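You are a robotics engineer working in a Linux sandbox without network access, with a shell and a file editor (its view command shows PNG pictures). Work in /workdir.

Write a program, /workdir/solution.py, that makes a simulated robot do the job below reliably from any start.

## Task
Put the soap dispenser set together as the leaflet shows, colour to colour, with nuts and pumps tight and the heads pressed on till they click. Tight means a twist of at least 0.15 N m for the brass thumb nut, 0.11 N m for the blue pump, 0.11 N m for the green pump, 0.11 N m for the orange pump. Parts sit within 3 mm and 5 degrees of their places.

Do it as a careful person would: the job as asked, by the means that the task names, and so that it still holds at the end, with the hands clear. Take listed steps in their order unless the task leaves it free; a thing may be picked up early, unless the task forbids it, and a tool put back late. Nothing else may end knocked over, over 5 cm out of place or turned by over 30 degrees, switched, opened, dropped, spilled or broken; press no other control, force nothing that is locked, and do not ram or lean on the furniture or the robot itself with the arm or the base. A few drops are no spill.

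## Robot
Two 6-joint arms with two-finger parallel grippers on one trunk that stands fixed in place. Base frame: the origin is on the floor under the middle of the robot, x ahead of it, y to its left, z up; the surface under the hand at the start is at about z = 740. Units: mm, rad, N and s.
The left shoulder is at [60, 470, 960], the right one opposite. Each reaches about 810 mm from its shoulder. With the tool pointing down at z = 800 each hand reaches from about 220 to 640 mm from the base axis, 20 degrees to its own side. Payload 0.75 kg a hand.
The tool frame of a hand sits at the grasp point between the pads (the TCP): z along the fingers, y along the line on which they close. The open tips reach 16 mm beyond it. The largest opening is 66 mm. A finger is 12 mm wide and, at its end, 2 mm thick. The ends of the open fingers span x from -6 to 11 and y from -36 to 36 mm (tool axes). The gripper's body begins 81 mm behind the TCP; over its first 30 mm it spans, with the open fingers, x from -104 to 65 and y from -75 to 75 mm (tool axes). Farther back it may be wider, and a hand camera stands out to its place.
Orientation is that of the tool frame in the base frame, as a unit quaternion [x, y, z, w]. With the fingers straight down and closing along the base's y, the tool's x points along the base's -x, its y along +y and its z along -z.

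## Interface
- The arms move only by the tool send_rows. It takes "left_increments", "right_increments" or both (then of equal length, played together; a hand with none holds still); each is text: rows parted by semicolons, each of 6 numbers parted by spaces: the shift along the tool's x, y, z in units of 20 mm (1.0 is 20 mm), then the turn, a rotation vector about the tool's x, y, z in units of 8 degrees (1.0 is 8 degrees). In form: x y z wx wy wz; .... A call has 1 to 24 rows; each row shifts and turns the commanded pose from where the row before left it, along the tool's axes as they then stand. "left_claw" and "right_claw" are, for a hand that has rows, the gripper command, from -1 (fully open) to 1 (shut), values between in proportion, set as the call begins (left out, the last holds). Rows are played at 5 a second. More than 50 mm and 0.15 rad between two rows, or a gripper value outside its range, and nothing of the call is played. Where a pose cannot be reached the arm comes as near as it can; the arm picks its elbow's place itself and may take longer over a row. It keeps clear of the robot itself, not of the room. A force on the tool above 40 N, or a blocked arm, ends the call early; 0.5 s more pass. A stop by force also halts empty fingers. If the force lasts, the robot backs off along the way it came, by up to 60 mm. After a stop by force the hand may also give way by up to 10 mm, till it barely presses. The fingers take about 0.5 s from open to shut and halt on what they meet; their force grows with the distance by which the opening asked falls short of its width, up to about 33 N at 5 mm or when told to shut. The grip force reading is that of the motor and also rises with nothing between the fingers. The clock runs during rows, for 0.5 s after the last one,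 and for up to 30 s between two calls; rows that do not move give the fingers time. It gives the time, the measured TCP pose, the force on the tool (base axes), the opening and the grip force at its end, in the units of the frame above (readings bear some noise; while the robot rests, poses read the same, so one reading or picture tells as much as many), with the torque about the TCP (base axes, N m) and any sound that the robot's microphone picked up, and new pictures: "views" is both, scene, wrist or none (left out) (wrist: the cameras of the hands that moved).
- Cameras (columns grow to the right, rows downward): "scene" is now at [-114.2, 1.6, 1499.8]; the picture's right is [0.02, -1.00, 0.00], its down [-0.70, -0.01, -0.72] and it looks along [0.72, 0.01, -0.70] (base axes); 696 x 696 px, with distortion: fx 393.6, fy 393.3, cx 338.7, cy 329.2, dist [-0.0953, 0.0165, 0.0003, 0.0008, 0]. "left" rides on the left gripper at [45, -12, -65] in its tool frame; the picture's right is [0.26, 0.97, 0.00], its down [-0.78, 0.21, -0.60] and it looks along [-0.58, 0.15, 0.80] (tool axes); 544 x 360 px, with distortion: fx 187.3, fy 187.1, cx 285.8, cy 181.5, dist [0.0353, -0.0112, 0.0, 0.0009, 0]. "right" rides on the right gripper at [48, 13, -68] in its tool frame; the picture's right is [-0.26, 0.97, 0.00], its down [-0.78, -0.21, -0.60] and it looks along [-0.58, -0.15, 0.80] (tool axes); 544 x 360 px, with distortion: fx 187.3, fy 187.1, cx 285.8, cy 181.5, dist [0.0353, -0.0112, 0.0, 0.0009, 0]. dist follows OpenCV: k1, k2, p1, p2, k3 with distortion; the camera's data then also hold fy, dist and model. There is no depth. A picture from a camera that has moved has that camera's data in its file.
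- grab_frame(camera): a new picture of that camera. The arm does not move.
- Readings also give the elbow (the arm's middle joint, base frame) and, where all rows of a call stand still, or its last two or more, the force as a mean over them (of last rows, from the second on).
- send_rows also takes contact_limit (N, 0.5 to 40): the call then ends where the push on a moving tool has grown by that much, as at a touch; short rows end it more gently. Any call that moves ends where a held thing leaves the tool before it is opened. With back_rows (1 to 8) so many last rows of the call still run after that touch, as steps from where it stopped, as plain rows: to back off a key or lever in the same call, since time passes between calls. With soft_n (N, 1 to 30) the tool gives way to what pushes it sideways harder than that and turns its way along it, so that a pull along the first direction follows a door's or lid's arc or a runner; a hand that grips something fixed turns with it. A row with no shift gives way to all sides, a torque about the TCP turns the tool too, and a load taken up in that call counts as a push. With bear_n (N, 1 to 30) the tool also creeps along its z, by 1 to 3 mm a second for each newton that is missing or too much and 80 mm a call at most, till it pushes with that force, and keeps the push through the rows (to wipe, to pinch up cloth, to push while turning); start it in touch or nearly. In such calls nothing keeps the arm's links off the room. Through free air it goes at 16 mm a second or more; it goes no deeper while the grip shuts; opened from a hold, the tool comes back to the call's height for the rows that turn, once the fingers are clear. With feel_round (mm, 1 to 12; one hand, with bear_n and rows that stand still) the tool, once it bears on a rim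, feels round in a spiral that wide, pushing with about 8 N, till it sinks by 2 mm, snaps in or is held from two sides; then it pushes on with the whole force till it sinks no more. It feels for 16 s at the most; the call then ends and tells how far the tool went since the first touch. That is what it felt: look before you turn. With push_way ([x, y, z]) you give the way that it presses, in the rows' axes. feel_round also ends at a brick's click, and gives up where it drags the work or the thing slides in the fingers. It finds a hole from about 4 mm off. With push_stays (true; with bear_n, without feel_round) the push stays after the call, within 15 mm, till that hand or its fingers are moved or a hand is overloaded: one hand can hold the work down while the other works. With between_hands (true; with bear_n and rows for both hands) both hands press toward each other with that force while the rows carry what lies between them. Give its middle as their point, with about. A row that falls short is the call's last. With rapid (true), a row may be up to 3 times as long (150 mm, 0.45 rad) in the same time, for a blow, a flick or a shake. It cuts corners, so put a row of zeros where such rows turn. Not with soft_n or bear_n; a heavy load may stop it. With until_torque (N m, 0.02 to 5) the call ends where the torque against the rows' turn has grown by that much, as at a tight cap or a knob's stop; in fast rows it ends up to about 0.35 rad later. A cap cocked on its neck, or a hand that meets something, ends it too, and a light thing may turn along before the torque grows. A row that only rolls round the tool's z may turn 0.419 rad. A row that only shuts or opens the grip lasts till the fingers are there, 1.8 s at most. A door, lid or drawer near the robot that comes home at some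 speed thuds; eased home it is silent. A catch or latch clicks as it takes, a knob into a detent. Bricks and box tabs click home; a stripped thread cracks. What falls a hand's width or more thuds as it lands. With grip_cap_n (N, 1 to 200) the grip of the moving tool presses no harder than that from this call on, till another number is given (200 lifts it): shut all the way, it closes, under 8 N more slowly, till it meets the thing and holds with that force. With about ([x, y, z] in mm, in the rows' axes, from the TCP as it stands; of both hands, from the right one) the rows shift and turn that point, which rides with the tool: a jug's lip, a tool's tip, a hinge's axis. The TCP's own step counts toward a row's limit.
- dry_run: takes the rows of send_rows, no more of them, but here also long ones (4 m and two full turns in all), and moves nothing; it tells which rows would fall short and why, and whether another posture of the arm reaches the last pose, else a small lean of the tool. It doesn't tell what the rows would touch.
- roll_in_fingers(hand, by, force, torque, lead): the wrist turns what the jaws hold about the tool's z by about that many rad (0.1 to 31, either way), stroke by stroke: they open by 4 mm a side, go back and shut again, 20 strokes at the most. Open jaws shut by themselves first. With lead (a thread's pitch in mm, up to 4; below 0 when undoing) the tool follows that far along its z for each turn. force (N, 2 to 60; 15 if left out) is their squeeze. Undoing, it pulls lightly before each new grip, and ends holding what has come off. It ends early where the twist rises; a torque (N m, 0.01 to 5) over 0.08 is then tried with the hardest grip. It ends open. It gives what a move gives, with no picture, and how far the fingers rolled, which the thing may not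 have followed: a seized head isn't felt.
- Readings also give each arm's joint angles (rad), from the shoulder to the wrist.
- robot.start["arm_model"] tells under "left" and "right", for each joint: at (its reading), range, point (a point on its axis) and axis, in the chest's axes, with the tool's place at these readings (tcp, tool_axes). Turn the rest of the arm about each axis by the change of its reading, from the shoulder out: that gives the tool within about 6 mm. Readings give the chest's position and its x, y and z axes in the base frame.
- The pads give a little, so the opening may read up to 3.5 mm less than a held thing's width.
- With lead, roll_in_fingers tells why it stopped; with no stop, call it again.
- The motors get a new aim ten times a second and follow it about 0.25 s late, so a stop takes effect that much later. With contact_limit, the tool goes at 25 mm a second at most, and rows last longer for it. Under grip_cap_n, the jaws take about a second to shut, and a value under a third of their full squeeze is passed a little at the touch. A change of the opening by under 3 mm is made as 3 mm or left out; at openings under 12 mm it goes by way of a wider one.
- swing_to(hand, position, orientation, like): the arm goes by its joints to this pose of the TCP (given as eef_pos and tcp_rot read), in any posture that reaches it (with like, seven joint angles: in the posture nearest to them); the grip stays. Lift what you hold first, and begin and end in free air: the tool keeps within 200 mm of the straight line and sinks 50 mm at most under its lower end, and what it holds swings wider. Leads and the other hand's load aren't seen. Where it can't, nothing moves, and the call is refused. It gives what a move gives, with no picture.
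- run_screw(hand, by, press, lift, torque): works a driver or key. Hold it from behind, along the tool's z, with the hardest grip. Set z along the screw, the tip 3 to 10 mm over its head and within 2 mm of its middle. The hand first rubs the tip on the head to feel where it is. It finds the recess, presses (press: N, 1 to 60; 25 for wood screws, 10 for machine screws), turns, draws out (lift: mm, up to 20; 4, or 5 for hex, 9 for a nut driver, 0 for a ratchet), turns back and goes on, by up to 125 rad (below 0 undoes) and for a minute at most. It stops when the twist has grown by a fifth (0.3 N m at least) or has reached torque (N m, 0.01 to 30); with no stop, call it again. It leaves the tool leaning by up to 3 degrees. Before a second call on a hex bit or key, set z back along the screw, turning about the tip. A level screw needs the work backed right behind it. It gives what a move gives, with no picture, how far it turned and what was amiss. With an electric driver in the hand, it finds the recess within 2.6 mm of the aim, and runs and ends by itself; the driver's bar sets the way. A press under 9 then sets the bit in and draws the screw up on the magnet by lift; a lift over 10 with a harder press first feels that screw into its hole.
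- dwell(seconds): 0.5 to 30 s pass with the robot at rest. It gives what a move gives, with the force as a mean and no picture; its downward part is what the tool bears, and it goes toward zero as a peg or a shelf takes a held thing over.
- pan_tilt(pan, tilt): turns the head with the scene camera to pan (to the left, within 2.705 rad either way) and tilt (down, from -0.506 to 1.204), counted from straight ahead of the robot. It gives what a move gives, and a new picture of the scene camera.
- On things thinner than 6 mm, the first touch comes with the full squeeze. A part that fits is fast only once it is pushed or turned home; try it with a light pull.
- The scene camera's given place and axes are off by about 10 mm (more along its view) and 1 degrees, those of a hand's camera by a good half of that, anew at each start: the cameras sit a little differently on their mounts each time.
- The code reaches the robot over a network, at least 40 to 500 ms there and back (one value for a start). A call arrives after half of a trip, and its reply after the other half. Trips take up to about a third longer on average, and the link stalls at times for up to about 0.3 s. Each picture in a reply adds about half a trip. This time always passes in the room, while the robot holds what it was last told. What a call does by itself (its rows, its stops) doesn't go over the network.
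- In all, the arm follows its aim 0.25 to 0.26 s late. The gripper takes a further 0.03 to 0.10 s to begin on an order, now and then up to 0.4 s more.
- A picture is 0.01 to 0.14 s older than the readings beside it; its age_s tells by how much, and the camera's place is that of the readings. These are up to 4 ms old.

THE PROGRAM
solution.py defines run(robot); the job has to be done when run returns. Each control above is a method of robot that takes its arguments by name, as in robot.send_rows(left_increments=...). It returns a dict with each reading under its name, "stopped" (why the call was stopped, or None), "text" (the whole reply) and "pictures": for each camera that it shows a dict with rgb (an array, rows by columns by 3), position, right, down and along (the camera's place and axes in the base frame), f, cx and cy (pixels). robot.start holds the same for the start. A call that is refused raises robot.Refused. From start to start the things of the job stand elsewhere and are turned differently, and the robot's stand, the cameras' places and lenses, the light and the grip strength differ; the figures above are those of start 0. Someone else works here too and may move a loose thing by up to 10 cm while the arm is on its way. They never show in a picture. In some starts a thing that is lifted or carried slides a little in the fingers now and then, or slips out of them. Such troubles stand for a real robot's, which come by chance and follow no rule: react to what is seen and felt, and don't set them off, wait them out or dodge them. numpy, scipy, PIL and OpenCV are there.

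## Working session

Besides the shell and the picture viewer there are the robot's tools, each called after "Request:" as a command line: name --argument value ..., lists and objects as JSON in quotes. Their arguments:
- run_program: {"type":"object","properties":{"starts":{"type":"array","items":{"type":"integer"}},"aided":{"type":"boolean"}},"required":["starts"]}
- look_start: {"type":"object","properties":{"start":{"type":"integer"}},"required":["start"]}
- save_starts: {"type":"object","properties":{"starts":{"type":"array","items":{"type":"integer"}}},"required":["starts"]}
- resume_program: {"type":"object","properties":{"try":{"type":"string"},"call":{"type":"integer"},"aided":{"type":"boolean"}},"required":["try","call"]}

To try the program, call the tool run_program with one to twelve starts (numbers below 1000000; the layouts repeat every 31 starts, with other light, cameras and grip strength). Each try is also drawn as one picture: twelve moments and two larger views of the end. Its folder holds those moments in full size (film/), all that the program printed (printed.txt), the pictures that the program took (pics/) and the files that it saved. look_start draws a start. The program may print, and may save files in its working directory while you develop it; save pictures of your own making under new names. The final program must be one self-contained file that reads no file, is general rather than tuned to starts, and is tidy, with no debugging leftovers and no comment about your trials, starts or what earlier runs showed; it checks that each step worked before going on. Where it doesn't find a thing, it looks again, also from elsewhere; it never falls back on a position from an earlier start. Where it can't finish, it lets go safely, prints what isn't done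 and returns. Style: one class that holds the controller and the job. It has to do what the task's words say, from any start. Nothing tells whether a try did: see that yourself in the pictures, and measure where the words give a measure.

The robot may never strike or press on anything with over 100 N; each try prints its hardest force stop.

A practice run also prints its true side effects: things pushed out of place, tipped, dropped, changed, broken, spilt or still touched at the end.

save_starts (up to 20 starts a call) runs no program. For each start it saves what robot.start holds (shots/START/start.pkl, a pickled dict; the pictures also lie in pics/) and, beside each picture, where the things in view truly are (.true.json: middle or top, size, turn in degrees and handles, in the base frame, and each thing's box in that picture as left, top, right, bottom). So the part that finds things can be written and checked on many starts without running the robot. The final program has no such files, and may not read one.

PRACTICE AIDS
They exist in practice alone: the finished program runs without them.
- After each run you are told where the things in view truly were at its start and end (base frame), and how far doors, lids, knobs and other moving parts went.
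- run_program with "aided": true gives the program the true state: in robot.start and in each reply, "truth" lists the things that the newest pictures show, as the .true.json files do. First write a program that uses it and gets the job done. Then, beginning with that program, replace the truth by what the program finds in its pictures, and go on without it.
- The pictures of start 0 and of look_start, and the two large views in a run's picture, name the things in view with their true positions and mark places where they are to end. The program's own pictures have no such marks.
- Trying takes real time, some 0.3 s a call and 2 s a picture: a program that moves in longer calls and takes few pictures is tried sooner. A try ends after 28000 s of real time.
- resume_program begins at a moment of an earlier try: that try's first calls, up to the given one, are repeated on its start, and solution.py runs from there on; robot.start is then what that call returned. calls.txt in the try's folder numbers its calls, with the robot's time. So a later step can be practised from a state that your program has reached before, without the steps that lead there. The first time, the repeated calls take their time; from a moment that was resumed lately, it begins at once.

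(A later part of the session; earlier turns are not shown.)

```bash
cd /workdir && cat src/d_plan.py
```

```text
# ----------------------------------------------------------------- planning

ROBOT_FRONT, ROBOT_DECK = 165.0, 850.0
PARKED = np.array([-0.2, -0.25, 1.6, 0.0, 1.4, 0.0])
STANDOFF, SLACK = 45.0, 12.0
DETOUR, ONWARD_UNKNOWN = 3.0, 25.0
SYMMETRY = {"bottle": 180, "bar": 180, "nut": 10, "pump": 10, "head": 360, "holder": 180, "stand": 180}
LIFT = {"bottle": 45.0, "bar": 45.0, "nut": 30.0, "pump": 115.0, "head": 30.0}
TURNED_WIDTH = {"nut": 24, "pump": 30, "head": 26}
SWEEP = np.array([1.1, 1.0, 0.8, 0.6, 0.7, 0.3])


def clearance(balls, poses, things, floor=TABLE, ample=30.0):
    """For each pose, how far balls that ride on it stay from the table, the robot's deck and the things."""
    points = balls[:, :3] @ poses[:, :3, :3].transpose(0, 2, 1) + poses[:, None, :3, 3]
    radii = balls[:, 3]
    deck = np.maximum(points[..., 0] - ROBOT_FRONT, points[..., 2] - ROBOT_DECK) + 10
    free = np.minimum((np.minimum(points[..., 2] - floor, deck) - radii).min(1), ample)
    low, high = points.min(1) - radii.max() - ample, points.max(1) + radii.max() + ample
    for thing in things:
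        corners = apply(thing.T, thing.shape.corners)
        near = np.flatnonzero((low < corners.max(0)).all(1) & (high > corners.min(0)).all(1) & (free > -4))
        local = apply(inverse(thing.T), points[near])
        outside = np.maximum(thing.shape.low - local, local - thing.shape.high).max(2)
        row, ball = np.nonzero(outside - radii < free[near, None])
        if len(row):
            gaps = np.min([distance_to(piece, local[row, ball]) for piece in thing.shape.pieces], 0)
            np.minimum.at(free, near[row], gaps - radii[ball])
    return free


def grasp(spot, azimuth, tilt, roll, depth=0.0, side=0.0):
    """The tool's pose in a part's frame, from angles in degrees; the pads meet at the spot."""
    axes = rot_z(np.radians(azimuth)) @ rot_x(np.radians(side)) @ tool_axes(0, *np.radians([tilt, roll]))
    return pose(axes, np.array(spot, float) - axes @ (PAD - [0, 0, depth]))


def carried(shape, grip):
    """The balls of a held part in the tool frame."""
    balls = part_balls(shape)
    return np.c_[apply(grip, balls[:, :3]), balls[:, 3]]


def awkwardness(q):
    """A cost of postures near full stretch, a straight wrist or a joint's end; infinite where out of reach."""
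    margin = np.minimum(q - JOINT_LOW, JOINT_HIGH - q)[..., 3:].min(-1)
    cost = (8 * np.maximum(1.0 - q[..., 2], 0) + 8 * np.maximum(0.35 - np.abs(q[..., 4]), 0)
            + 25 * np.maximum(q[..., 1] - 1.1, 0) + 6 * np.maximum(q[..., 2] - 2.45, 0)
            + 15 * np.maximum(0.2 - margin, 0) + 0.6 * (q[..., 4] < 0) + 0.1 * np.abs(q[..., 3]) + 0.05 * np.abs(q[..., 5]))
    return np.nan_to_num(cost, nan=np.inf)


def rate(hand, poses, balls, things, floor=TABLE, least=1.5, near=None):
    """The best posture for each tool pose, and a cost that is infinite where it is out of reach or not free."""
    options = postures(hand, poses)
    costs = awkwardness(options)
    if near is not None:
        costs += 0.3 * np.nan_to_num(np.abs(options - near)[..., 3:].sum(-1))
    row, flip = np.arange(len(poses)), costs.argmin(1)
    cost = costs[row, flip]
    able = np.flatnonzero(np.isfinite(cost))
    for some in np.split(able, np.arange(500, len(able), 500)) if len(able) and things is not None else ():
        room = clearance(balls, poses[some], things, floor)
        cost[some] += np.where(room < least, np.inf, 15 / np.maximum(room + 1, 1))
    return options[row, flip], cost


def raised(hand, q, rise):
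    """A posture like q with the tool higher up, and nearer to the shoulder if it has to be."""
    T = forward(hand, q)
    inward = unit((SHOULDER[hand] - T[:3, 3]) * [1, 1, 0])
    for share in (0, 0.3, 0.7):
        path = joint_path(hand, straight(T, shifted(T, rise * (UP + share * inward)), 25), q)
        if path and path[-1][2] > min(q[2], 0.6):
            return path[-1]
    return np.maximum(q - [0, rise / 450, 0, 0, 0, 0], JOINT_LOW)


def route(hand, start, goal, balls, things, floor=TABLE):
    """Postures to swing through from one to another, no higher than need be; None if there is no free way."""
    def room(stops):
        steps = [np.linspace(a, b, int(np.abs((b - a) * SWEEP).max() / 0.04) + 2) for a, b in zip(stops, stops[1:])]
        return clearance(balls, np.array([forward(hand, q) for q in np.vstack(steps)]), things, floor).min()

    needs = [min(room([q, q]) - 2, 20) for q in (start, goal)]
    if room([start, goal]) >= min(needs) and (min(needs) >= 16 or np.abs(goal - start).max() < 0.3):
        return [goal]
    ends = [[], []]
    for rise in (30, 60, 100, 150, 210, 280):
        for side, q in enumerate((start, goal)):
            high = raised(hand, q, rise)
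            if room([q, high]) >= needs[side]:
                ends[side].append(high)
        for way in ([*ends[0][-1:], goal], [*ends[1][-1:], goal], [*ends[0][-1:], *ends[1][-1:], goal]):
            high = ([start] * (len(way) < 3) + way)[:2 + (len(way) < 3)]
            if len(way) > 1 and room([start] + way) >= min(needs) and room(high) >= 16:
                return way
    return None


def way_out(hand, q, balls, things, ways):
    """Of ways, each a list of shifts from the tool's pose at q, the one with most room; None if none is free."""
    T = forward(hand, q)
    least = min(clearance(balls, T[None], things)[0] - 1.0, 1.0)
    best, most = None, -np.inf
    for rank, shifts in enumerate(ways):
        stops = [T] + [shifted(T, shift) for shift in shifts]
        poses = [step for a, b in zip(stops, stops[1:]) for step in straight(a, b, 7)]
        path = joint_path(hand, poses, q)
        room = clearance(balls, np.array(poses), things)
        if path and room.min() >= least and room[-1] > 6:
            worth = (np.minimum(room, 6).mean() + np.minimum(room, 1).min() + 0.3 * min(room[-1], 18) - 0.1 * rank
                     - 8 * max(0.55 - np.min(path, 0)[2], 0))
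            if worth > most:
                best, most = Record(stops=stops[1:], q=path[-1]), worth
    return best


def ways_back(T):
    """Ways for an empty hand to come to a grasp or to leave it."""
    back = -STANDOFF * T[:3, 2]
    return [[back, back + 25 * UP], [back], [back, 2 * back], [back, back + 60 * UP], [back, 3 * back],
            [back, back + 110 * UP], [back / 2, back / 2 + 60 * UP]]


def ways_up(T):
    """Ways to take a part from where it lies."""
    level = [np.array([np.cos(a), np.sin(a), 0]) for a in np.arange(0, 6.2, np.pi / 4)]
    return ([[50 * UP], [130 * UP], [15 * UP, 15 * UP - 70 * T[:3, 2]], [4 * UP, 4 * UP - 110 * T[:3, 2]]]
            + [[6 * UP, 6 * UP + far * way, 50 * UP + far * way] for far in (25, 70) for way in level])


def aimed_at(target, distance, azimuths, tilts, rolls):
    """Tool poses that point at a target, from angles in degrees."""
    axes = [tool_axes(*np.radians([a, t, r])) for a in azimuths for t in tilts for r in rolls]
    return np.array([pose(R, target - distance * R[:, 2]) for R in axes])


def grasp_rows(kind):
    """The grasps of a kind of thing. Those that can't fit a part serve to fetch it out of a tight place."""
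    def family(spot, width, cost, tilts, azimuths=(0,), skews=(0,), sides=(0,), depths=(0,), fits=-1, wider=0):
        return [Record(pose=grasp(spot, azimuth, tilt, roll + skew, depth, side), width=width, fits=tilt <= fits,
                       opening=width + SLACK + wider + abs(skew) // 4,
                       cost=cost + abs(skew) / 12 + abs(side) / 8 - depth / 3)
                for azimuth in azimuths for tilt in tilts for roll in (0, 180)
                for skew in skews for side in sides for depth in depths]

    def either_way(*azimuths):
        return sorted({(sign * azimuth + half) % 360 for azimuth in azimuths for sign in (1, -1) for half in (0, 180)})

    if kind == "holder":
        return [row for y in (103, -103) for z in (45, 60) for row in family((-8, y, z), 4, 0, range(35, 86, 5), wider=6)]
    if kind == "stand":
        return family((0, POSTS[0], 80), 13, 0, range(40, 81, 10), range(0, 360, 15), wider=6)
    if kind == "bottle":
        return family((0, 0, 109), 22, 0, range(0, 121, 10), range(0, 180, 10), fits=90)
    if kind == "bar":
        return [row for y in (0, -15, 15) for tilt in range(0, 46, 3)
                for row in family((0, y, 3), 42, abs(y) / 5 + tilt / 40, [tilt], [90], depths=(0, -5.5), fits=90)]
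    if kind == "nut":
        return (family((0, 0, 12), 24, 0, range(0, 181, 5), fits=90)
                + family((0, 0, 12), 24, 1, range(20, 56, 5), skews=(-36, -24, -12, 12, 24, 36), depths=(-3,)))
    if kind == "pump":
        across = range(35, 146, 10)
        return (family((0, 0, 9), 30, 0, range(30, 151, 6), fits=90) + family((0, 0, -10), 12, 1.5, across)
                + family((0, 0, 9), 30, 1.5, across, skews=(-28, -14, 14, 28)) + family((0, 0, 35), 8, 5, across)
                + [row for z in (-38, -60, -86) for row in family((0, 0, z), 4, 2 - z / 25, across, skews=range(-40, 41, 20))])
    cap, spout, steep = (0, 0, 17), (25, 0, 18.2), [*range(0, 56, 10), *range(130, 181, 10)]
    return ([row for skew in (0, 10, 20)
             for row in family(cap, 26, skew / 20, range(0, 181, 10), either_way(skew), depths=(0, -3.5), fits=90)]
            + family(cap, 26, 1, steep, either_way(0, 15, 30), sides=(-24, -12, 12, 24), depths=(-1.5,), wider=2)
            + family(cap, 26, 3, steep, either_way(33, 46), depths=(0, -3.5), wider=12)
            + family((11.2, 0, 18), 48, 5, steep, either_way(90, 75), depths=(-2,))
            + family(spout, 10, 4, steep, either_way(0, 15, 30), depths=(-3,), wider=2)
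            + family((0, 0, 5), 16, 0, range(110, 181, 10), either_way(60, 75, 90))
            + family((23, 0, 18.2), 6, -9, [0], range(-30, 211, 15), sides=[90], depths=(0, -2.5), fits=90))


def table_of(kind, rows):
    """Grasps as arrays, each in all the turns that leave the thing the same.

    For fitting, those cost least in which the camera looks past the part at what lies below it.
    """
    spins = np.array([pose(rot_z(np.radians(turn))) for turn in range(0, 360, SYMMETRY[kind])])
    poses, widths, openings, costs, fits = (np.array([vars(row)[key] for row in rows])
                                            for key in ("pose", "width", "opening", "cost", "fits"))
    past_part = 30 + np.degrees(np.arctan2(-poses[:, 2, 0], -poses[:, 2, 2]))
    fitting = np.where(fits, 0.08 * np.clip(40 - past_part, 0, 50) + 0.1 * np.maximum(past_part - 75, 0), np.inf)
    return Record(poses=spins[None] @ poses[:, None], widths=widths, openings=openings, costs=costs, fitting=fitting)


@lru_cache(maxsize=None)
def grasp_table(kind):
    """The grasps of a kind of thing that the open hand can take up."""
    aloft = Record(shape=next(shape for shape in SHAPES.values() if shape.kind == kind), T=pose(None, (2000, 0, 2000)))

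    def room(row, gap, *backs):
        poses = np.array([aloft.T @ row.pose @ pose(None, -back * UP) for back in backs])
        return clearance(hand_balls(gap), poses, [aloft]).min()

    return table_of(kind, [row for row in grasp_rows(kind) if room(row, row.opening, 0, 10, 25) > 1.5
                           and (row.opening > row.width + SLACK or room(row, row.width, 0) > 1.5 * row.fits - 2.5)])


def hold_costs(hand, table, T, things, lift=12.0, extra=0.0, near=None):
    """Cost and posture of each grasp of a thing at a pose, with room to draw back and lift. Without things, by reach."""
    tools = T @ table.poses
    cost, q = np.full(tools.shape[:2], np.inf), np.zeros(tools.shape[:2] + (6,))
    corners = np.array([(x, y, z, 1) for x, side, z in ((-110, 18, -98), (62, 20, -74), (0, 70, -80)) for y in (side, -side)])
    able = ((tools[..., 2, :] @ corners.T).min(-1) > TABLE + 8) & np.isfinite(table.costs + extra)[:, None]
    for opening in np.unique(table.openings[able.any(1)]):
        some = able & (table.openings == opening)[:, None]
        q[some], cost[some] = rate(hand, tools[some], hand_balls(opening), things, near=near)
        for away in () if things is None else (tools @ pose(None, -25 * UP), pose(None, lift * UP) @ tools):
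            some &= np.isfinite(cost)
            if some.any():
                cost[some] = 0.75 * cost[some] + 0.25 * rate(hand, away[some], hand_balls(opening), things, least=0.5)[1]
    row, spin = np.arange(len(cost)), cost.argmin(1)
    return cost[row, spin] + extra, q[row, spin]


def pick_cost(shape, T, things):
    table = grasp_table(shape.kind)
    return min(hold_costs(hand, table, T, things, extra=table.costs)[0].min() for hand in HANDS)


def fitting_costs(shape, goals, things):
    """For each hand and grasp, the cost of fitting a part at the best of its goals, given as (cost, pose)."""
    table = grasp_table(shape.kind)
    return {hand: table.costs + np.min([cost + hold_costs(hand, table, T, things, LIFT[shape.kind], table.fitting)[0]
                                        for cost, T in goals], 0) for hand in HANDS}


def free_places(shape, T, things, area):
    """Poses in which a part that is at T could be laid down among the things, each with a cost."""
    spots = level_grid(*WORKSPACE, TABLE, 35).reshape(-1, 3)
    spots = spots[(spots[:, :2] @ area[:, :2].T + area[:, 2]).max(1) < 0]
    ways = {"nut": [0, 2], "head": [0, 2, 3, 4]}.get(shape.kind, [0])
    rests = [RESTING[shape.kind][way] for way in ways if way == 0 or lean(T) > 45 or lean(RESTING[shape.kind][way]) < 45]
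    places = []
    for rest in rests:
        span = SYMMETRY[shape.kind] if rest[2, 2] > 0.99 else 360
        poses = np.array([pose(rot_z(turn), spot) @ rest for spot in spots for turn in np.radians(np.arange(0, span, 45))])
        room = clearance(part_balls(shape), poses, things, floor=0, ample=60)
        best = np.argsort(-room + 0.06 * np.abs(poses[:, 1, 3]))[:400]
        places += [((60 - room[k]) / 30, poses[k]) for k in best if room[k] > 14]
    return places


def stopovers(shape, places, holds, fittings, things):
    """Of places to lay a part down, some that one of the holds can reach, with the cost of fitting it from there."""
    table = grasp_table(shape.kind)

    def onward(place, among):
        return min(ONWARD_UNKNOWN, *(hold_costs(hand, table, place, among, extra=fittings[hand])[0].min() for hand in HANDS))

    rough = []
    for cost, place in places:
        there = min(hold_costs(hand, grasps, place, None, extra=extra)[0].min() for hand, grasps, extra in holds)
        if np.isfinite(there):
            rough.append((cost + there + onward(place, None), cost, place))
    rough.sort(key=lambda entry: entry[0])
    return [(cost + onward(place, things), place) for _, cost, place in rough[:12] + rough[12:120:6]]


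def moves_of(hand, table, costs, q, T):
    return [Record(cost=costs[k], hand=hand, q=q[k], T=T, width=table.widths[k], opening=table.openings[k],
                   fits=np.isfinite(table.fitting[k])) for k in np.flatnonzero(np.isfinite(costs))]


def pick_moves(shape, T, goals, things, later, area):
    """Ways to take a part toward its goals. With later things given, it is only to be set aside for that time."""
    table = grasp_table(shape.kind)
    picks = {hand: hold_costs(hand, table, T, things) for hand in HANDS}
    fittings = fitting_costs(shape, goals, later or things)
    moves = [move for hand, (costs, q) in picks.items() if not later
             for move in moves_of(hand, table, costs + fittings[hand], q, T)]
    holds = []
    for hand, (costs, _) in picks.items():
        costs = costs + table.costs
        if np.isfinite(costs).any():
            holds.append((hand, table, np.where(costs < np.sort(costs)[:120][-1] + 1e-6, costs, np.inf)))
    if holds and shape is not BAR and not any(move.cost < DETOUR + 3 for move in moves):
        stops = stopovers(shape, free_places(shape, T, things + (later or []), area), holds, fittings, later or things)
        for hand, _, extra in holds if stops else ():
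            costs = np.min([cost + hold_costs(hand, table, place, things, 40, extra)[0] for cost, place in stops], 0)
            moves += moves_of(hand, table, DETOUR + costs, picks[hand][1], T)
    return moves


def put_moves(hand, hold, goals, things, lift, extra=0.0):
    """Ways to bring a part that is in a hold to one of its goals."""
    moves = []
    for cost, T in goals:
        costs, q = hold_costs(hand, hold, T, things, lift, cost + extra)
        moves += moves_of(hand, hold, costs, q, forward(hand, q[0]) @ inverse(hold.poses[0, 0]))
    return moves


def turn_moves(shape, T, angles, things):
    """Ways to turn an upright part in one stroke, by as much as can be of one of some angles."""
    table = grasp_table(shape.kind)
    rows = np.flatnonzero(np.isfinite(table.fitting) & (table.widths == TURNED_WIDTH[shape.kind]))
    rows, spins = (index.ravel() for index in np.meshgrid(rows, np.arange(0, table.poses.shape[1], 2)))
    grasps = table.poses[rows, spins]
    slant = table.costs[rows] + 1.5 / np.maximum(-grasps[:, 2, 2], 0.01) ** 2
    moves = []
    for hand, angle in ((hand, angle) for hand in HANDS for angle in angles):
        turns = np.linspace(0, angle, int(abs(angle) / 0.17) + 2)
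        tools = T @ np.array([pose(rot_z(turn)) for turn in turns])[:, None] @ grasps
        q = postures(hand, tools.reshape(-1, 4, 4)).reshape(len(turns), -1, 2, 6)
        costs = awkwardness(q)
        steps = np.cumprod((costs < 5) & (np.abs(np.diff(q, axis=0, prepend=q[:1])).max(-1) < 0.45), 0).sum(0)
        worst = np.take_along_axis(np.maximum.accumulate(costs), np.maximum(steps - 1, 0)[None], 0)[0]
        rough = slant[:, None] + 0.6 * worst + 2.5 * np.abs(angle - turns[steps - 1]) / max(abs(angles[0]) / 4, 0.6)
        rough[steps < 2] = np.inf
        for k, flip in zip(*np.unravel_index(np.argsort(rough, None)[:60], rough.shape)):
            room = clearance(hand_balls(table.openings[rows[k]]), tools[:steps[k, flip], k], things) if steps[k, flip] else []
            free = int(np.cumprod(np.array(room) > 2).sum())
            if free > 1:
                short = abs(turns[steps[k, flip] - 1] - turns[free - 1]) / max(abs(angles[0]) / 4, 0.6)
                moves.append(Record(cost=rough[k, flip] + 2.5 * short + 10 / room[:free].min(), hand=hand, T=T,
                                    q=q[0, k, flip], width=table.widths[rows[k]], opening=table.openings[rows[k]],
                                    fits=True, angle=turns[free - 1]))
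    return moves


def first_free(moves, shape, things, lifted=True):
    """The first of the moves whose grasp can be got at and, if it is to be lifted, left again with the thing."""
    for move in moves[:150]:
        tool = forward(move.hand, move.q)
        move.grasp = inverse(move.T) @ tool
        move.entry = way_out(move.hand, move.q, hand_balls(move.opening), things + [Record(shape=shape, T=move.T)],
                             ways_back(tool))
        if move.entry and lifted:
            laden = np.vstack([hand_balls(move.width), carried(shape, inverse(move.grasp))])
            move.lift = way_out(move.hand, move.q, laden, things, ways_up(tool))
        if move.entry and (not lifted or move.lift):
            return move
    return None


def sweeps_clear(fixture, goal, things):
    """Whether a fixture that is dragged to a goal keeps off the things that don't ride on it."""
    away = pose(None, (1000, 0, 0))
    backs = np.array([away @ inverse(T) for T in [fixture.T] + straight(fixture.T, goal, 12)])
    for thing in things:
        if not rides_on(fixture, thing):
            room = clearance(part_balls(thing.shape), backs @ thing.T, [Record(shape=fixture.shape, T=away)], floor=-99)
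            if room.min() < min(room[0] - 1, 4):
                return False
    return True


def rides_on(fixture, thing):
    return ground([fixture], apply(thing.T, thing.shape.middle)) > TABLE


def drag_goals(fixture, far, turns, things, area):
    """Poses, so far away and turned by so many degrees, to which a fixture can be dragged past the things."""
    goals = [shifted(turned_about(fixture.T, fixture.T[:3, 3], np.radians(turn)), way)
             for way in (ring(far, far, 0, sides=12) if far else [0]) for turn in turns]
    return [goal for goal in goals if (area[:, :2] @ goal[:2, 3] + area[:, 2]).max() < 70 and sweeps_clear(fixture, goal, things)]


def drag_moves(fixture, goal, things):
    """Grasps with which an arm can drag a fixture to a goal."""
    table = grasp_table(fixture.shape.kind)
    moves = []
    for hand in HANDS:
        costs, q = hold_costs(hand, table, fixture.T, things)
        for move in sorted(moves_of(hand, table, costs, q, fixture.T), key=lambda move: move.cost)[:25]:
            hold = inverse(fixture.T) @ forward(hand, move.q)
            poses = [T @ hold for T in straight(fixture.T, goal, 12)]
            path = joint_path(hand, poses, move.q)
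            room = clearance(hand_balls(move.opening), np.array(poses), things).min()
            if path and room > 4:
                move.cost += awkwardness(np.array(path)).max() + 15 / room
                moves.append(move)
    return moves
```

```bash
cd /workdir && cat src/e_motion.py src/f_survey.py
```

```text
# --------------------------------------------------------------- the program

STIFFNESS = np.array([72.0, 230, 260, 80, 90, 10.4])
SAG = np.array([0, 3.0, 2.15, 8, 8, 0]) / 1000
FRICTION = np.array([2.3, 3.8, 3.3, 3, 3.3, 2.6]) / 1000
FRICTION_UNDER_LOAD = 0.0015
ROW_UNITS = np.r_[[20.0] * 3, [np.radians(8)] * 3]
BAR_WEIGHT, FULL_GRIP = 2.8, 200
NO_PUSH = np.zeros(6)
ORDER = ([f"{colour} bottle" for colour in COLOURS[::-1]] + ["neck bar", "left nut", "right nut"]
         + [f"{colour} {kind}" for kind in ("pump", "head") for colour in COLOURS])

# Heights above its seat at which a part hovers, is stirred and has surely entered.
MOUTHS = {"bottle": (27, 15, 8), "bar": (29, 13.5, 6.5), "nut": (11, 5, 3), "pump": (15, 5, 5), "head": (8, 2, 0.7)}
# Heights of a pump above its seat with the tube's tip over the neck, past the neck's rim, and past the bar's level.
TUBE_LEVELS = (116, 101, 78)
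# Where the tube is tried, across and along the fingers' closing line; it is least sure across it.
TUBE_TRIALS = ((0, 0), (8, 0), (-8, 0), (0, 7), (0, -7), (16, 0), (-16, 0), (9, 7), (-9, -7), (9, -7), (-9, 7), (24, 0), (-24, 0))
# How a part is stirred: the radius and rounds of a spiral, a turn, and the pushes (N) during it and after it.
Stir = namedtuple("Stir", "radius rounds turn push shove")
STIRS = {"bottle": Stir(2.0, 1, 0.04, 0, 0), "bar": Stir(1.2, 1, 0.008, 0, 0), "nut": Stir(2.5, 2, 0, 2.5, 3),
         "pump": Stir(1.8, 1, 0, 0, 0), "head": Stir(2.0, 1, 0, 2.5, 9)}
# Where a part enters by little, the top of its counterpart is felt first: how far aside, and how high above the seat.
RIMS = {"nut": (5.0, 6.0), "head": (6.0, 3.0)}
# A thread's travel and pitch, the grips (N) that run it down and tighten it, and the twist (N m) to reach.
THREADS = {"nut": Record(travel=6.5, pitch=1.0, light=12, firm=18, firmest=30, tight=0.2),
           "pump": Record(travel=4.4, pitch=3.0, light=9, firm=15, firmest=24, tight=0.15)}
SNUG, LONG_STROKE, SHORT_STROKE = 0.06, 3.3, 0.8
BOTTLE_PLAY = np.radians(5.5)
SNAP_TRAVEL, SNAP_FORCES, HOME_FORCE = 9.0, (25, 30, 35, 38), 20
# How far, and by how many degrees, a fixture may be dragged out of the way, and how far off it may be left.
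DRAGS = {"pump holder": Record(distances=(35, 70, 110, 160), turns=(0, 20, -20, 40, -40), leeway=30),
         "stand": Record(distances=(14, 26), turns=(0, 8, -8), leeway=38)}
Setback = RuntimeError


class Assembler:
    """Holds the controller, what is known of the table, and the job."""

    def __init__(self, robot):
        self.robot = robot
        self.reading = robot.start
        self.arms = {}
        for hand in HANDS:
            q = self.read_joints(hand)
            self.arms[hand] = Record(offset=np.zeros(6), mount=MOUNTS[hand], aim=q - SAG * gravity_torque(hand, q),
                                     goal=q, drag=np.zeros(6), push=np.zeros(6),
                                     held=None, grip=None, hold=None, sight=None)
        self.things, self.homes, self.area = {}, {}, None
        self.fitted, self.fast, self.done, self.lost = [], set(), [], set()
        self.sunk, self.dragged, self.searched = dict.fromkeys(ORDER, 0.0), {}, set()
        self.trying, self.failed = None, []
        self.floor = TABLE + 125

    # ---- moving the arms

    def read_joints(self, hand):
        """The motors' angles, refined by the finer reading of the tool's place."""
        q = np.delete(np.array(self.reading[hand + "_joint angles"], float), 2)
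        place = forward(hand, q)[:3, 3]
        J = jacobian(hand, q, place)[:3]
        return q + J.T @ np.linalg.solve(J @ J.T + 2e4 * np.eye(3), self.reading[hand + "_eef_pos"] - place)

    def joints(self, hand):
        return self.read_joints(hand) + self.arms[hand].offset

    def tool(self, hand):
        return forward(hand, self.joints(hand))

    def target(self, hand):
        return forward(hand, self.arms[hand].goal)

    def gap(self, hand):
        return float(self.reading[hand + "_finger_gap"])

    def note(self, reply):
        if "time" in reply:
            self.reading = reply
        return reply

    def command_for(self, hand, q):
        """The motors' aim that brings the soft joints to q, against weight, friction and the wanted push."""
        arm = self.arms[hand]
        wrench = arm.push + np.r_[0, 0, BAR_WEIGHT * (arm.held == "neck bar"), 0, 0, 0]
        torque = jacobian(hand, q, apply(forward(hand, q), PAD)).T @ (wrench * [0.001, 0.001, 0.001, 1, 1, 1])
        load = gravity_torque(hand, q)
        friction = FRICTION + FRICTION_UNDER_LOAD * np.abs(load - torque)
        return q - arm.offset - SAG * load + arm.drag * friction + torque / STIFFNESS

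    def note_stop(self, hand):
        """A stop leaves the motors aiming at about where the arm has got to; the next swing makes that exact."""
        arm = self.arms[hand]
        arm.goal, arm.drag, arm.push = self.joints(hand), np.zeros(6), np.zeros(6)
        arm.aim = self.command_for(hand, arm.goal)

    def send(self, hand, aims, **options):
        """Plays a list of the motors' aims; a stop is a setback, unless it is the one on torque that was asked for."""
        arm = self.arms[hand]
        poses = [forward(hand, aim) for aim in [arm.aim] + aims]
        rows = []
        for before, after in zip(poses, poses[1:]):
            step = to_vector(inverse(before) @ after)
            parts = int(max(np.linalg.norm(step[:3]) / 48, np.linalg.norm(step[3:]) / 0.145)) + 1
            marks = [between(before, after, k / parts) for k in range(parts + 1)]
            rows += [to_vector(inverse(a) @ b) / ROW_UNITS for a, b in zip(marks, marks[1:])]
        arm.aim = aims[-1]
        for first in range(0, len(rows), 24):
            text = "; ".join(" ".join(f"{value:.5f}" for value in row) for row in rows[first:first + 24])
            reply = self.note(self.robot.send_rows(**{hand + "_increments": text}, **options))
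            if reply["stopped"] or "out of reach" in reply["text"]:
                self.note_stop(hand)
                if "torque grew" in (reply["stopped"] or ""):
                    break
                raise Setback(f"the {hand} arm stopped: {reply['stopped'] or 'out of reach'}")
        return reply

    def play(self, hand, path, push=None, **options):
        """Moves through joint angles; a push (N and N m, base axes) is given for each of them or for the last."""
        arm = self.arms[hand]
        pushes = arm.push if push is None else np.array(push, float)
        if pushes.ndim == 1:
            pushes = np.linspace(arm.push, pushes, len(path) + 1)[1:]
        aims = []
        for q, arm.push in zip(path, pushes):
            arm.drag = np.clip(arm.drag + (q - arm.goal) / 0.0012, -1, 1)
            arm.goal = q
            aims.append(self.command_for(hand, q))
        return self.send(hand, aims, **options)

    def follow(self, hand, poses, **options):
        path = joint_path(hand, poses, self.arms[hand].goal, JOINT_SPARE)
        if path is None:
            raise Setback(f"the {hand} arm can't follow its way")
        return self.play(hand, path, **options)

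    def slide(self, hand, T, step=20.0, **options):
        """Moves the tool along a straight line."""
        return self.follow(hand, straight(self.target(hand), T, step), **options)

    def settle(self, hand):
        """Corrects what the soft joints fell short, by their readings; much of that means an obstacle."""
        arm = self.arms[hand]
        extra = np.zeros(6)
        for count in range(4):
            miss = np.linalg.norm((apply(self.target(hand), PAD) - apply(self.tool(hand), PAD)) * [1, 1, 0.6])
            if miss < 1.2 or count == 3:
                break
            short = arm.goal - self.joints(hand)
            extra = (extra + 0.5 * np.clip(short, -0.008, 0.008)) * (arm.drag * np.sign(short) > 0.9)
            arm.drag = np.clip(short / 0.002, -1, 1)
            self.send(hand, [self.command_for(hand, arm.goal) + extra])
        if miss > 5:
            raise Setback(f"something is in the {hand} hand's way")

    def swing(self, hand, q):
        """Goes by the joints, in shorter swings if need be; this also sets the commanded pose anew."""
        arm = self.arms[hand]
        length = np.abs((q - arm.goal) * SWEEP).max()
        if length < 1:
            arm.drag = np.clip((q - self.joints(hand)) / 0.002, -1, 1)
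            aim = self.command_for(hand, q)
            T = forward(hand, aim)
            try:
                reply = self.note(self.robot.swing_to(
                    hand=hand, position=T[:3, 3].tolist(), like=np.insert(aim, 2, 0).tolist(),
                    orientation=Rotation.from_matrix(T[:3, :3]).as_quat().tolist()))
            except self.robot.Refused as refusal:
                if length < 0.08:
                    raise Setback(f"the {hand} arm can't swing: {refusal}") from None
            else:
                arm.aim, arm.goal = aim, q
                if reply["stopped"]:
                    self.note_stop(hand)
                    raise Setback(f"the {hand} arm stopped: {reply['stopped']}")
                return
        halfway = [arm.goal + share * (q - arm.goal) for share in (0.5, 0.35, 0.65)]
        self.swing(hand, max(halfway, key=lambda stop: min(abs(stop[4]), 0.3)))
        self.swing(hand, q)

    def set_gap(self, hand, gap, rows=2, **options):
        claw = float(np.clip(1 - 2 * gap / OPEN, -1, 1))
        return self.send(hand, [self.arms[hand].aim] * rows, **{hand + "_claw": claw}, **options)

    def look(self, hand):
        """A new view of a hand's camera, with the fingers blanked out."""
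        arm = self.arms[hand]
        view = new_view(self.send(hand, [arm.aim], views="wrist")["pictures"][hand], arm.mount)
        paint(view.hidden, view, finger_ends(self.gap(hand)).pieces + finger_roots(self.gap(hand)), np.eye(4))
        view.hidden = cv2.dilate(view.hidden, np.ones((7, 7), np.uint8))
        view.hand, view.joints = hand, self.read_joints(hand)
        view.T = camera_pose(view, arm.offset, arm.mount)
        if self.gap(hand) > OPEN - 3:
            arm.sight = Record(K=view.K, lens=view.lens, hidden=view.hidden)
        if arm.held:
            self.measure_grip(hand, view)
        return view

    def measure_grip(self, hand, view):
        """Finds the held part in the fingers, and blanks it out of the view."""
        arm, tool = self.arms[hand], self.tool(hand)
        thing, hold = self.things[arm.held], arm.hold
        if self.is_empty(hand):
            raise Setback(f"the {arm.held} isn't in the fingers")
        if arm.held not in ORDER:
            return
        fit = fit_grip(view, thing.shape, tool, hold.grip, hold.swell, self.obstacles())
        if fit.share > 0.3:
            arm.grip = inverse(tool) @ fit.T
            if fit.slid or not hold.swell:
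                hold.grip, hold.swell = arm.grip, (fit.swell, 0.4)
        thing.T = tool @ arm.grip
        covered = paint(np.zeros_like(view.hidden), view, thing.shape.pieces, thing.T)
        view.hidden = view.hidden | cv2.dilate(covered, np.ones((7, 7), np.uint8))

    def is_empty(self, hand):
        return self.gap(hand) < max(self.arms[hand].hold.move.width - 8, 0.8)

    def obstacles(self, *left_out):
        """What stands on the table, but for what a hand holds and the names that are left out."""
        held = [arm.held for arm in self.arms.values()]
        return [thing for name, thing in self.things.items() if name not in held and name not in left_out]

    def balls(self, hand):
        """The hand with what it holds."""
        arm = self.arms[hand]
        balls = hand_balls(round(self.gap(hand)))
        return np.vstack([balls, carried(self.things[arm.held].shape, arm.grip)]) if arm.held else balls

    def withdraw(self, hand):
        """Draws the hand, with what it holds, out into the open."""
        arm, T = self.arms[hand], self.target(hand)
        ways = ways_up(T) if arm.held else ways_back(T)
        way = (way_out(hand, arm.goal, self.balls(hand), self.obstacles(), ways)
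               or way_out(hand, arm.goal, self.balls(hand), [], ways))
        if way is None:
            self.swing(hand, raised(hand, arm.goal, STANDOFF))
        for stop in way.stops if way else ():
            self.slide(hand, stop, 10)

    def swing_clear(self, hand, q):
        """Swings to joint angles by a way that is free, if need be after drawing back."""
        for count in range(2):
            if count:
                self.withdraw(hand)
            way = route(hand, self.arms[hand].goal, q, self.balls(hand), self.obstacles(), self.floor)
            for stop in way or ():
                self.swing(hand, stop)
            if way:
                return
        raise Setback(f"the {hand} arm has no free way")

    def park(self, hand):
        if np.abs(self.arms[hand].goal - PARKED).max() > 0.1:
            self.swing_clear(hand, PARKED)

    def travel(self, hand, q):
        """Goes to joint angles, with the other arm out of the way."""
        self.park(OTHER[hand])
        self.swing_clear(hand, q)

    # ---- finding the stand, calibrating and surveying

    def find_stand(self):
        """Finds the stand roughly with the head's camera."""
        for pan, tilt in ((0, 0.85), (0.3, 0.75), (-0.3, 0.75)):
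            picture = self.note(self.robot.pan_tilt(pan=pan, tilt=tilt))["pictures"]["scene"]
            axes = np.array([picture[name] for name in ("right", "down", "along")]).T
            view = new_view(picture, pose(axes, picture["position"]), near=False)
            fit = find_plate([view], STAND, TABLE, *WORKSPACE)
            if fit.share > 0.4:
                self.things["stand"] = Record(shape=STAND, T=fit.T)
                self.things["leaflet"] = Record(shape=LEAFLET, T=find_leaflet([view], fit.T))
                return
        raise Setback("the stand is not to be seen")

    def view_stand(self, hand, count=10):
        """Views of the stand from postures that differ as much as they can, each with the stand's edges in it."""
        stand = self.things["stand"].T
        target = apply(stand, (0, -40 * MIRROR[hand], 30))
        poses = aimed_at(target, 215, range(-180, 180, 20), (5, 20, 35, 50), range(-180, 180, 45))
        q, cost = rate(hand, poses, hand_balls(OPEN), self.obstacles(), self.floor, least=25)
        q, poses = q[cost < 3], poses[cost < 3]
        marks = np.c_[q * [5, 3, 3, 0.8, 1.5, 0.7], 3 * poses[:, :2, 2]]
        chosen = [np.argmax(np.linalg.norm(marks - marks.mean(0), axis=1))]
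        while len(chosen) < count:
            chosen.append(np.argmax(np.linalg.norm(marks[:, None] - marks[chosen], axis=2).min(1)))
        views = []
        for view in self.tour(hand, q[chosen]):
            rough = max((fit_shape([view], STAND, lambda x: nudged(T, x), (12, 12, 12, 0.05, 0.05, 0.05), (9, 6, 4, 3, 2))
                         for T in plate_guesses([view], STAND, TABLE, stand[:2, 3], (70, 70))), key=lambda fit: fit.share)
            view.match = match_edges(view, STAND, rough.T, 2) if rough.share > 0.35 else None
            views.append(view)
        return views

    def tour(self, hand, stops):
        """Views from postures, the nearest one next; those that can't be got at are left out."""
        stops = list(stops)
        while stops:
            q = stops.pop(np.argmin([np.abs((q - self.arms[hand].goal) * SWEEP).sum() for q in stops]))
            try:
                self.travel(hand, q)
            except Setback:
                continue
            yield self.look(hand)

    def calibrate(self, views):
        """Fits both arms' joint offsets and camera mounts, and the stand's pose, to views of the stand."""
        first = self.things["stand"].T
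        fingers = {hand: match_fingers([view for view in views if view.hand == hand], MOUNTS[hand]) for hand in HANDS}

        def unpack(x):
            return ({hand: (x[at:at + 6], nudged(MOUNTS[hand], x[at + 6:at + 12])) for hand, at in zip(HANDS, (3, 15))},
                    nudged(first, np.r_[x[:2], 0, 0, 0, x[2]]))

        def gaps(x):
            arms, stand = unpack(x)
            return np.concatenate([edge_gaps(view.match, inverse(camera_pose(view, *arms[view.hand])) @ stand)
                                   for view in views if view.match]
                                  + [edge_gaps(fingers[hand], inverse(arms[hand][1])) for hand in HANDS])

        spread = np.r_[25, 25, 0.03, np.tile([0.018, 0.008, 0.008, 0.05, 0.03, 0.035, 6, 5, 6, 0.008, 0.008, 0.008], 2)]
        x = zero = np.zeros(len(spread))
        for tolerance, reach in ((30, 0), (8, 0), (3, 4), (1.5, 2), (1.0, 2), (0.8, 0)):
            x = robust_fit(gaps, x, zero, spread, tolerance)
            arms, stand = unpack(x)
            for view in views if reach else ():
                view.T = camera_pose(view, *arms[view.hand])
                view.match = match_edges(view, STAND, stand, reach)
        for hand, arm in self.arms.items():
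            arm.goal = arm.goal - arm.offset + arms[hand][0]
            arm.offset, arm.mount = arms[hand]
        leaflet = self.things["leaflet"]
        self.things["stand"].T, leaflet.T = stand, stand @ inverse(first) @ leaflet.T
        return min(fit_level([view for view in views if view.hand == hand], STAND, stand, reaches=(2,)).share
                   for hand in HANDS)

    def view_table(self, hand, cells, count, distances=(190, 230)):
        """Views that between them show points on the table from near by, from above and more than once."""
        sight = self.arms[hand].sight
        poses = []
        for spot in cells[np.linspace(0, len(cells) - 1, min(len(cells), 14)).astype(int)]:
            toward = np.degrees(np.arctan2(*(spot - SHOULDER[hand])[1::-1]))
            poses += [aimed_at(spot, distance, toward + np.array([0, 30, -30]), range(0, 61, 15),
                               (0, 60, -60, 120, -120, 160, -160)) for distance in distances]
        poses = np.vstack(poses)
        q, cost = rate(hand, poses, hand_balls(OPEN), self.obstacles(), self.floor, least=25)
        able = np.argsort(cost)[:min(np.isfinite(cost).sum(), 700)]
        quality = np.zeros((len(able), len(cells)))
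        tall = [thing for thing in self.obstacles() if thing.shape.high[2] > 100]
        for row, T in zip(quality, poses[able]):
            sight.T = T @ self.arms[hand].mount
            rays = sight.T[:3, 3] - cells
            distance = np.linalg.norm(rays, axis=1)
            shown = in_sight(sight, project(sight, cells), 20) & (rays @ sight.T[:3, 2] < 0)
            shown[shown] = unobstructed(sight, cells[shown], tall, 8)
            row[:] = shown * np.clip(2 - distance / 280, 0, 1) * np.minimum(1.2 * rays[:, 2] / distance, 1)
        need, stops = np.ones(len(cells)), []
        for _ in range(min(count, len(able))):
            best = np.argmax(quality @ need / (1 + 0.04 * cost[able]))
            stops.append(q[able[best]])
            need *= 1 - 0.65 * quality[best]
            quality[np.linalg.norm(poses[able, :3, 3] - poses[able[best], :3, 3], axis=1) < 30] *= 0.5
        return list(self.tour(hand, stops))

    def view_area(self, centre, reach, count):
        """Views of a stretch of the table, each empty hand taking its own side."""
        cells = level_grid(centre, reach, TABLE + 12, 40).reshape(-1, 3)
        views = []
        for hand in [hand for hand in HANDS if not self.arms[hand].held]:
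            side = cells if self.arms[OTHER[hand]].held else cells[MIRROR[hand] * cells[:, 1] < 30]
            if len(side) > len(cells) / 4:
                self.set_gap(hand, OPEN)
                views += self.view_table(hand, side, count)
        return views

    def place(self, name, T):
        """Notes where a thing is; what is fitted to the stand goes with it."""
        motion = T @ inverse(self.things[name].T)
        self.things[name].T = T
        for other in self.fitted if name == "stand" else ():
            self.things[other].T = motion @ self.things[other].T

    def locate(self, name, views, centre, reach):
        """Finds a thing in views of a stretch of the table; False if it doesn't show."""
        shape, others = SHAPES[name], self.obstacles(name, *self.lost)
        if shape.kind in RESTING and shape is not BAR:
            fit = find_part(views, shape, others, centre, reach)
            found = fit is not None and fit.score > 0.3
        else:
            heights = (TABLE + REST.high[2], TABLE) if shape is BAR else (TABLE,)
            fit = max((find_plate(views, shape, height, centre, reach, others) for height in heights),
                      key=lambda fit: fit.share)
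            found = fit.share > 0.35
        if found:
            self.things.setdefault(name, Record(shape=shape, T=fit.T))
            self.place(name, fit.T)
        return found

    def is_on_seat(self, name, views):
        """Whether a part that was last seen by its seat is there still, seated or perched on the mouth."""
        if name not in ORDER or not self.homes or self.support_of(name) not in ["stand"] + self.fitted:
            return False
        thing, seat = self.things[name], self.seat_of(name)
        if np.linalg.norm((thing.T - seat)[:2, 3]) > 40:
            return False
        last, views = thing.T, best_views(views, apply(seat, thing.shape.middle), 4)
        turn = heading(inverse(seat) @ last) if thing.shape.kind == "head" else 0
        thing.T = seat @ pose(rot_z(turn), -self.sunk[name] * UP)
        if views and self.sits(name, views):
            self.fitted += [name] * (name not in self.fitted)
            thing.T = self.upright(name)
            return True
        thing.T = last
        if name in self.fitted:
            self.fitted.remove(name)
            self.fast.discard(name)
        return bool(views) and self.refit(name, views, (5, 5, 8, 0.15, 0.15, 0.15), 0.55).seen

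    def search(self, name):
        """Looks for a thing where it was last seen, and then all over the table."""
        areas = [(*WORKSPACE, 11), (WORKSPACE[0], np.add(WORKSPACE[1], 40), 14)]
        if name in self.things:
            thing = self.things[name]
            areas.insert(0, (apply(thing.T, thing.shape.middle)[:2], (130, 130), 5))
        views = []
        self.floor = TABLE + SHAPES[name].high[2]
        for centre, reach, count in areas:
            views += self.view_area(centre, reach, count)
            if views and (self.is_on_seat(name, views) or self.locate(name, views, centre, reach)):
                self.lost.discard(name)
                self.searched.add(name)
                self.floor = TABLE
                return
        raise Setback(f"the {name} is not to be found")

    def survey(self):
        """Calibrates the arms and finds all things on the table."""
        for hand in HANDS:
            self.set_gap(hand, OPEN)
            self.park(hand)
        self.find_stand()
        views = []
        for hand in HANDS:
            views += self.view_stand(hand)
        if self.calibrate(views) < 0.4:
            raise Setback("the arms and the stand don't agree")
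        views += self.view_area(*WORKSPACE, 11)
        self.things["leaflet"].T = find_leaflet(views, self.things["stand"].T)
        for name in [name for name in list(SHAPES)[1:] if not self.locate(name, views, *WORKSPACE)]:
            self.search(name)
        self.things["rest"] = Record(shape=REST, T=shifted(self.things["neck bar"].T, -REST.high[2] * UP))
        self.things["left nut"], self.things["right nut"] = sorted(
            (self.things["left nut"], self.things["right nut"]), key=lambda nut: -nut.T[1, 3])
        self.homes = {name: thing.T for name, thing in self.things.items()}
        self.area = ConvexHull([apply(thing.T, thing.shape.middle)[:2] for thing in self.obstacles("leaflet")]).equations
        self.floor = TABLE
```

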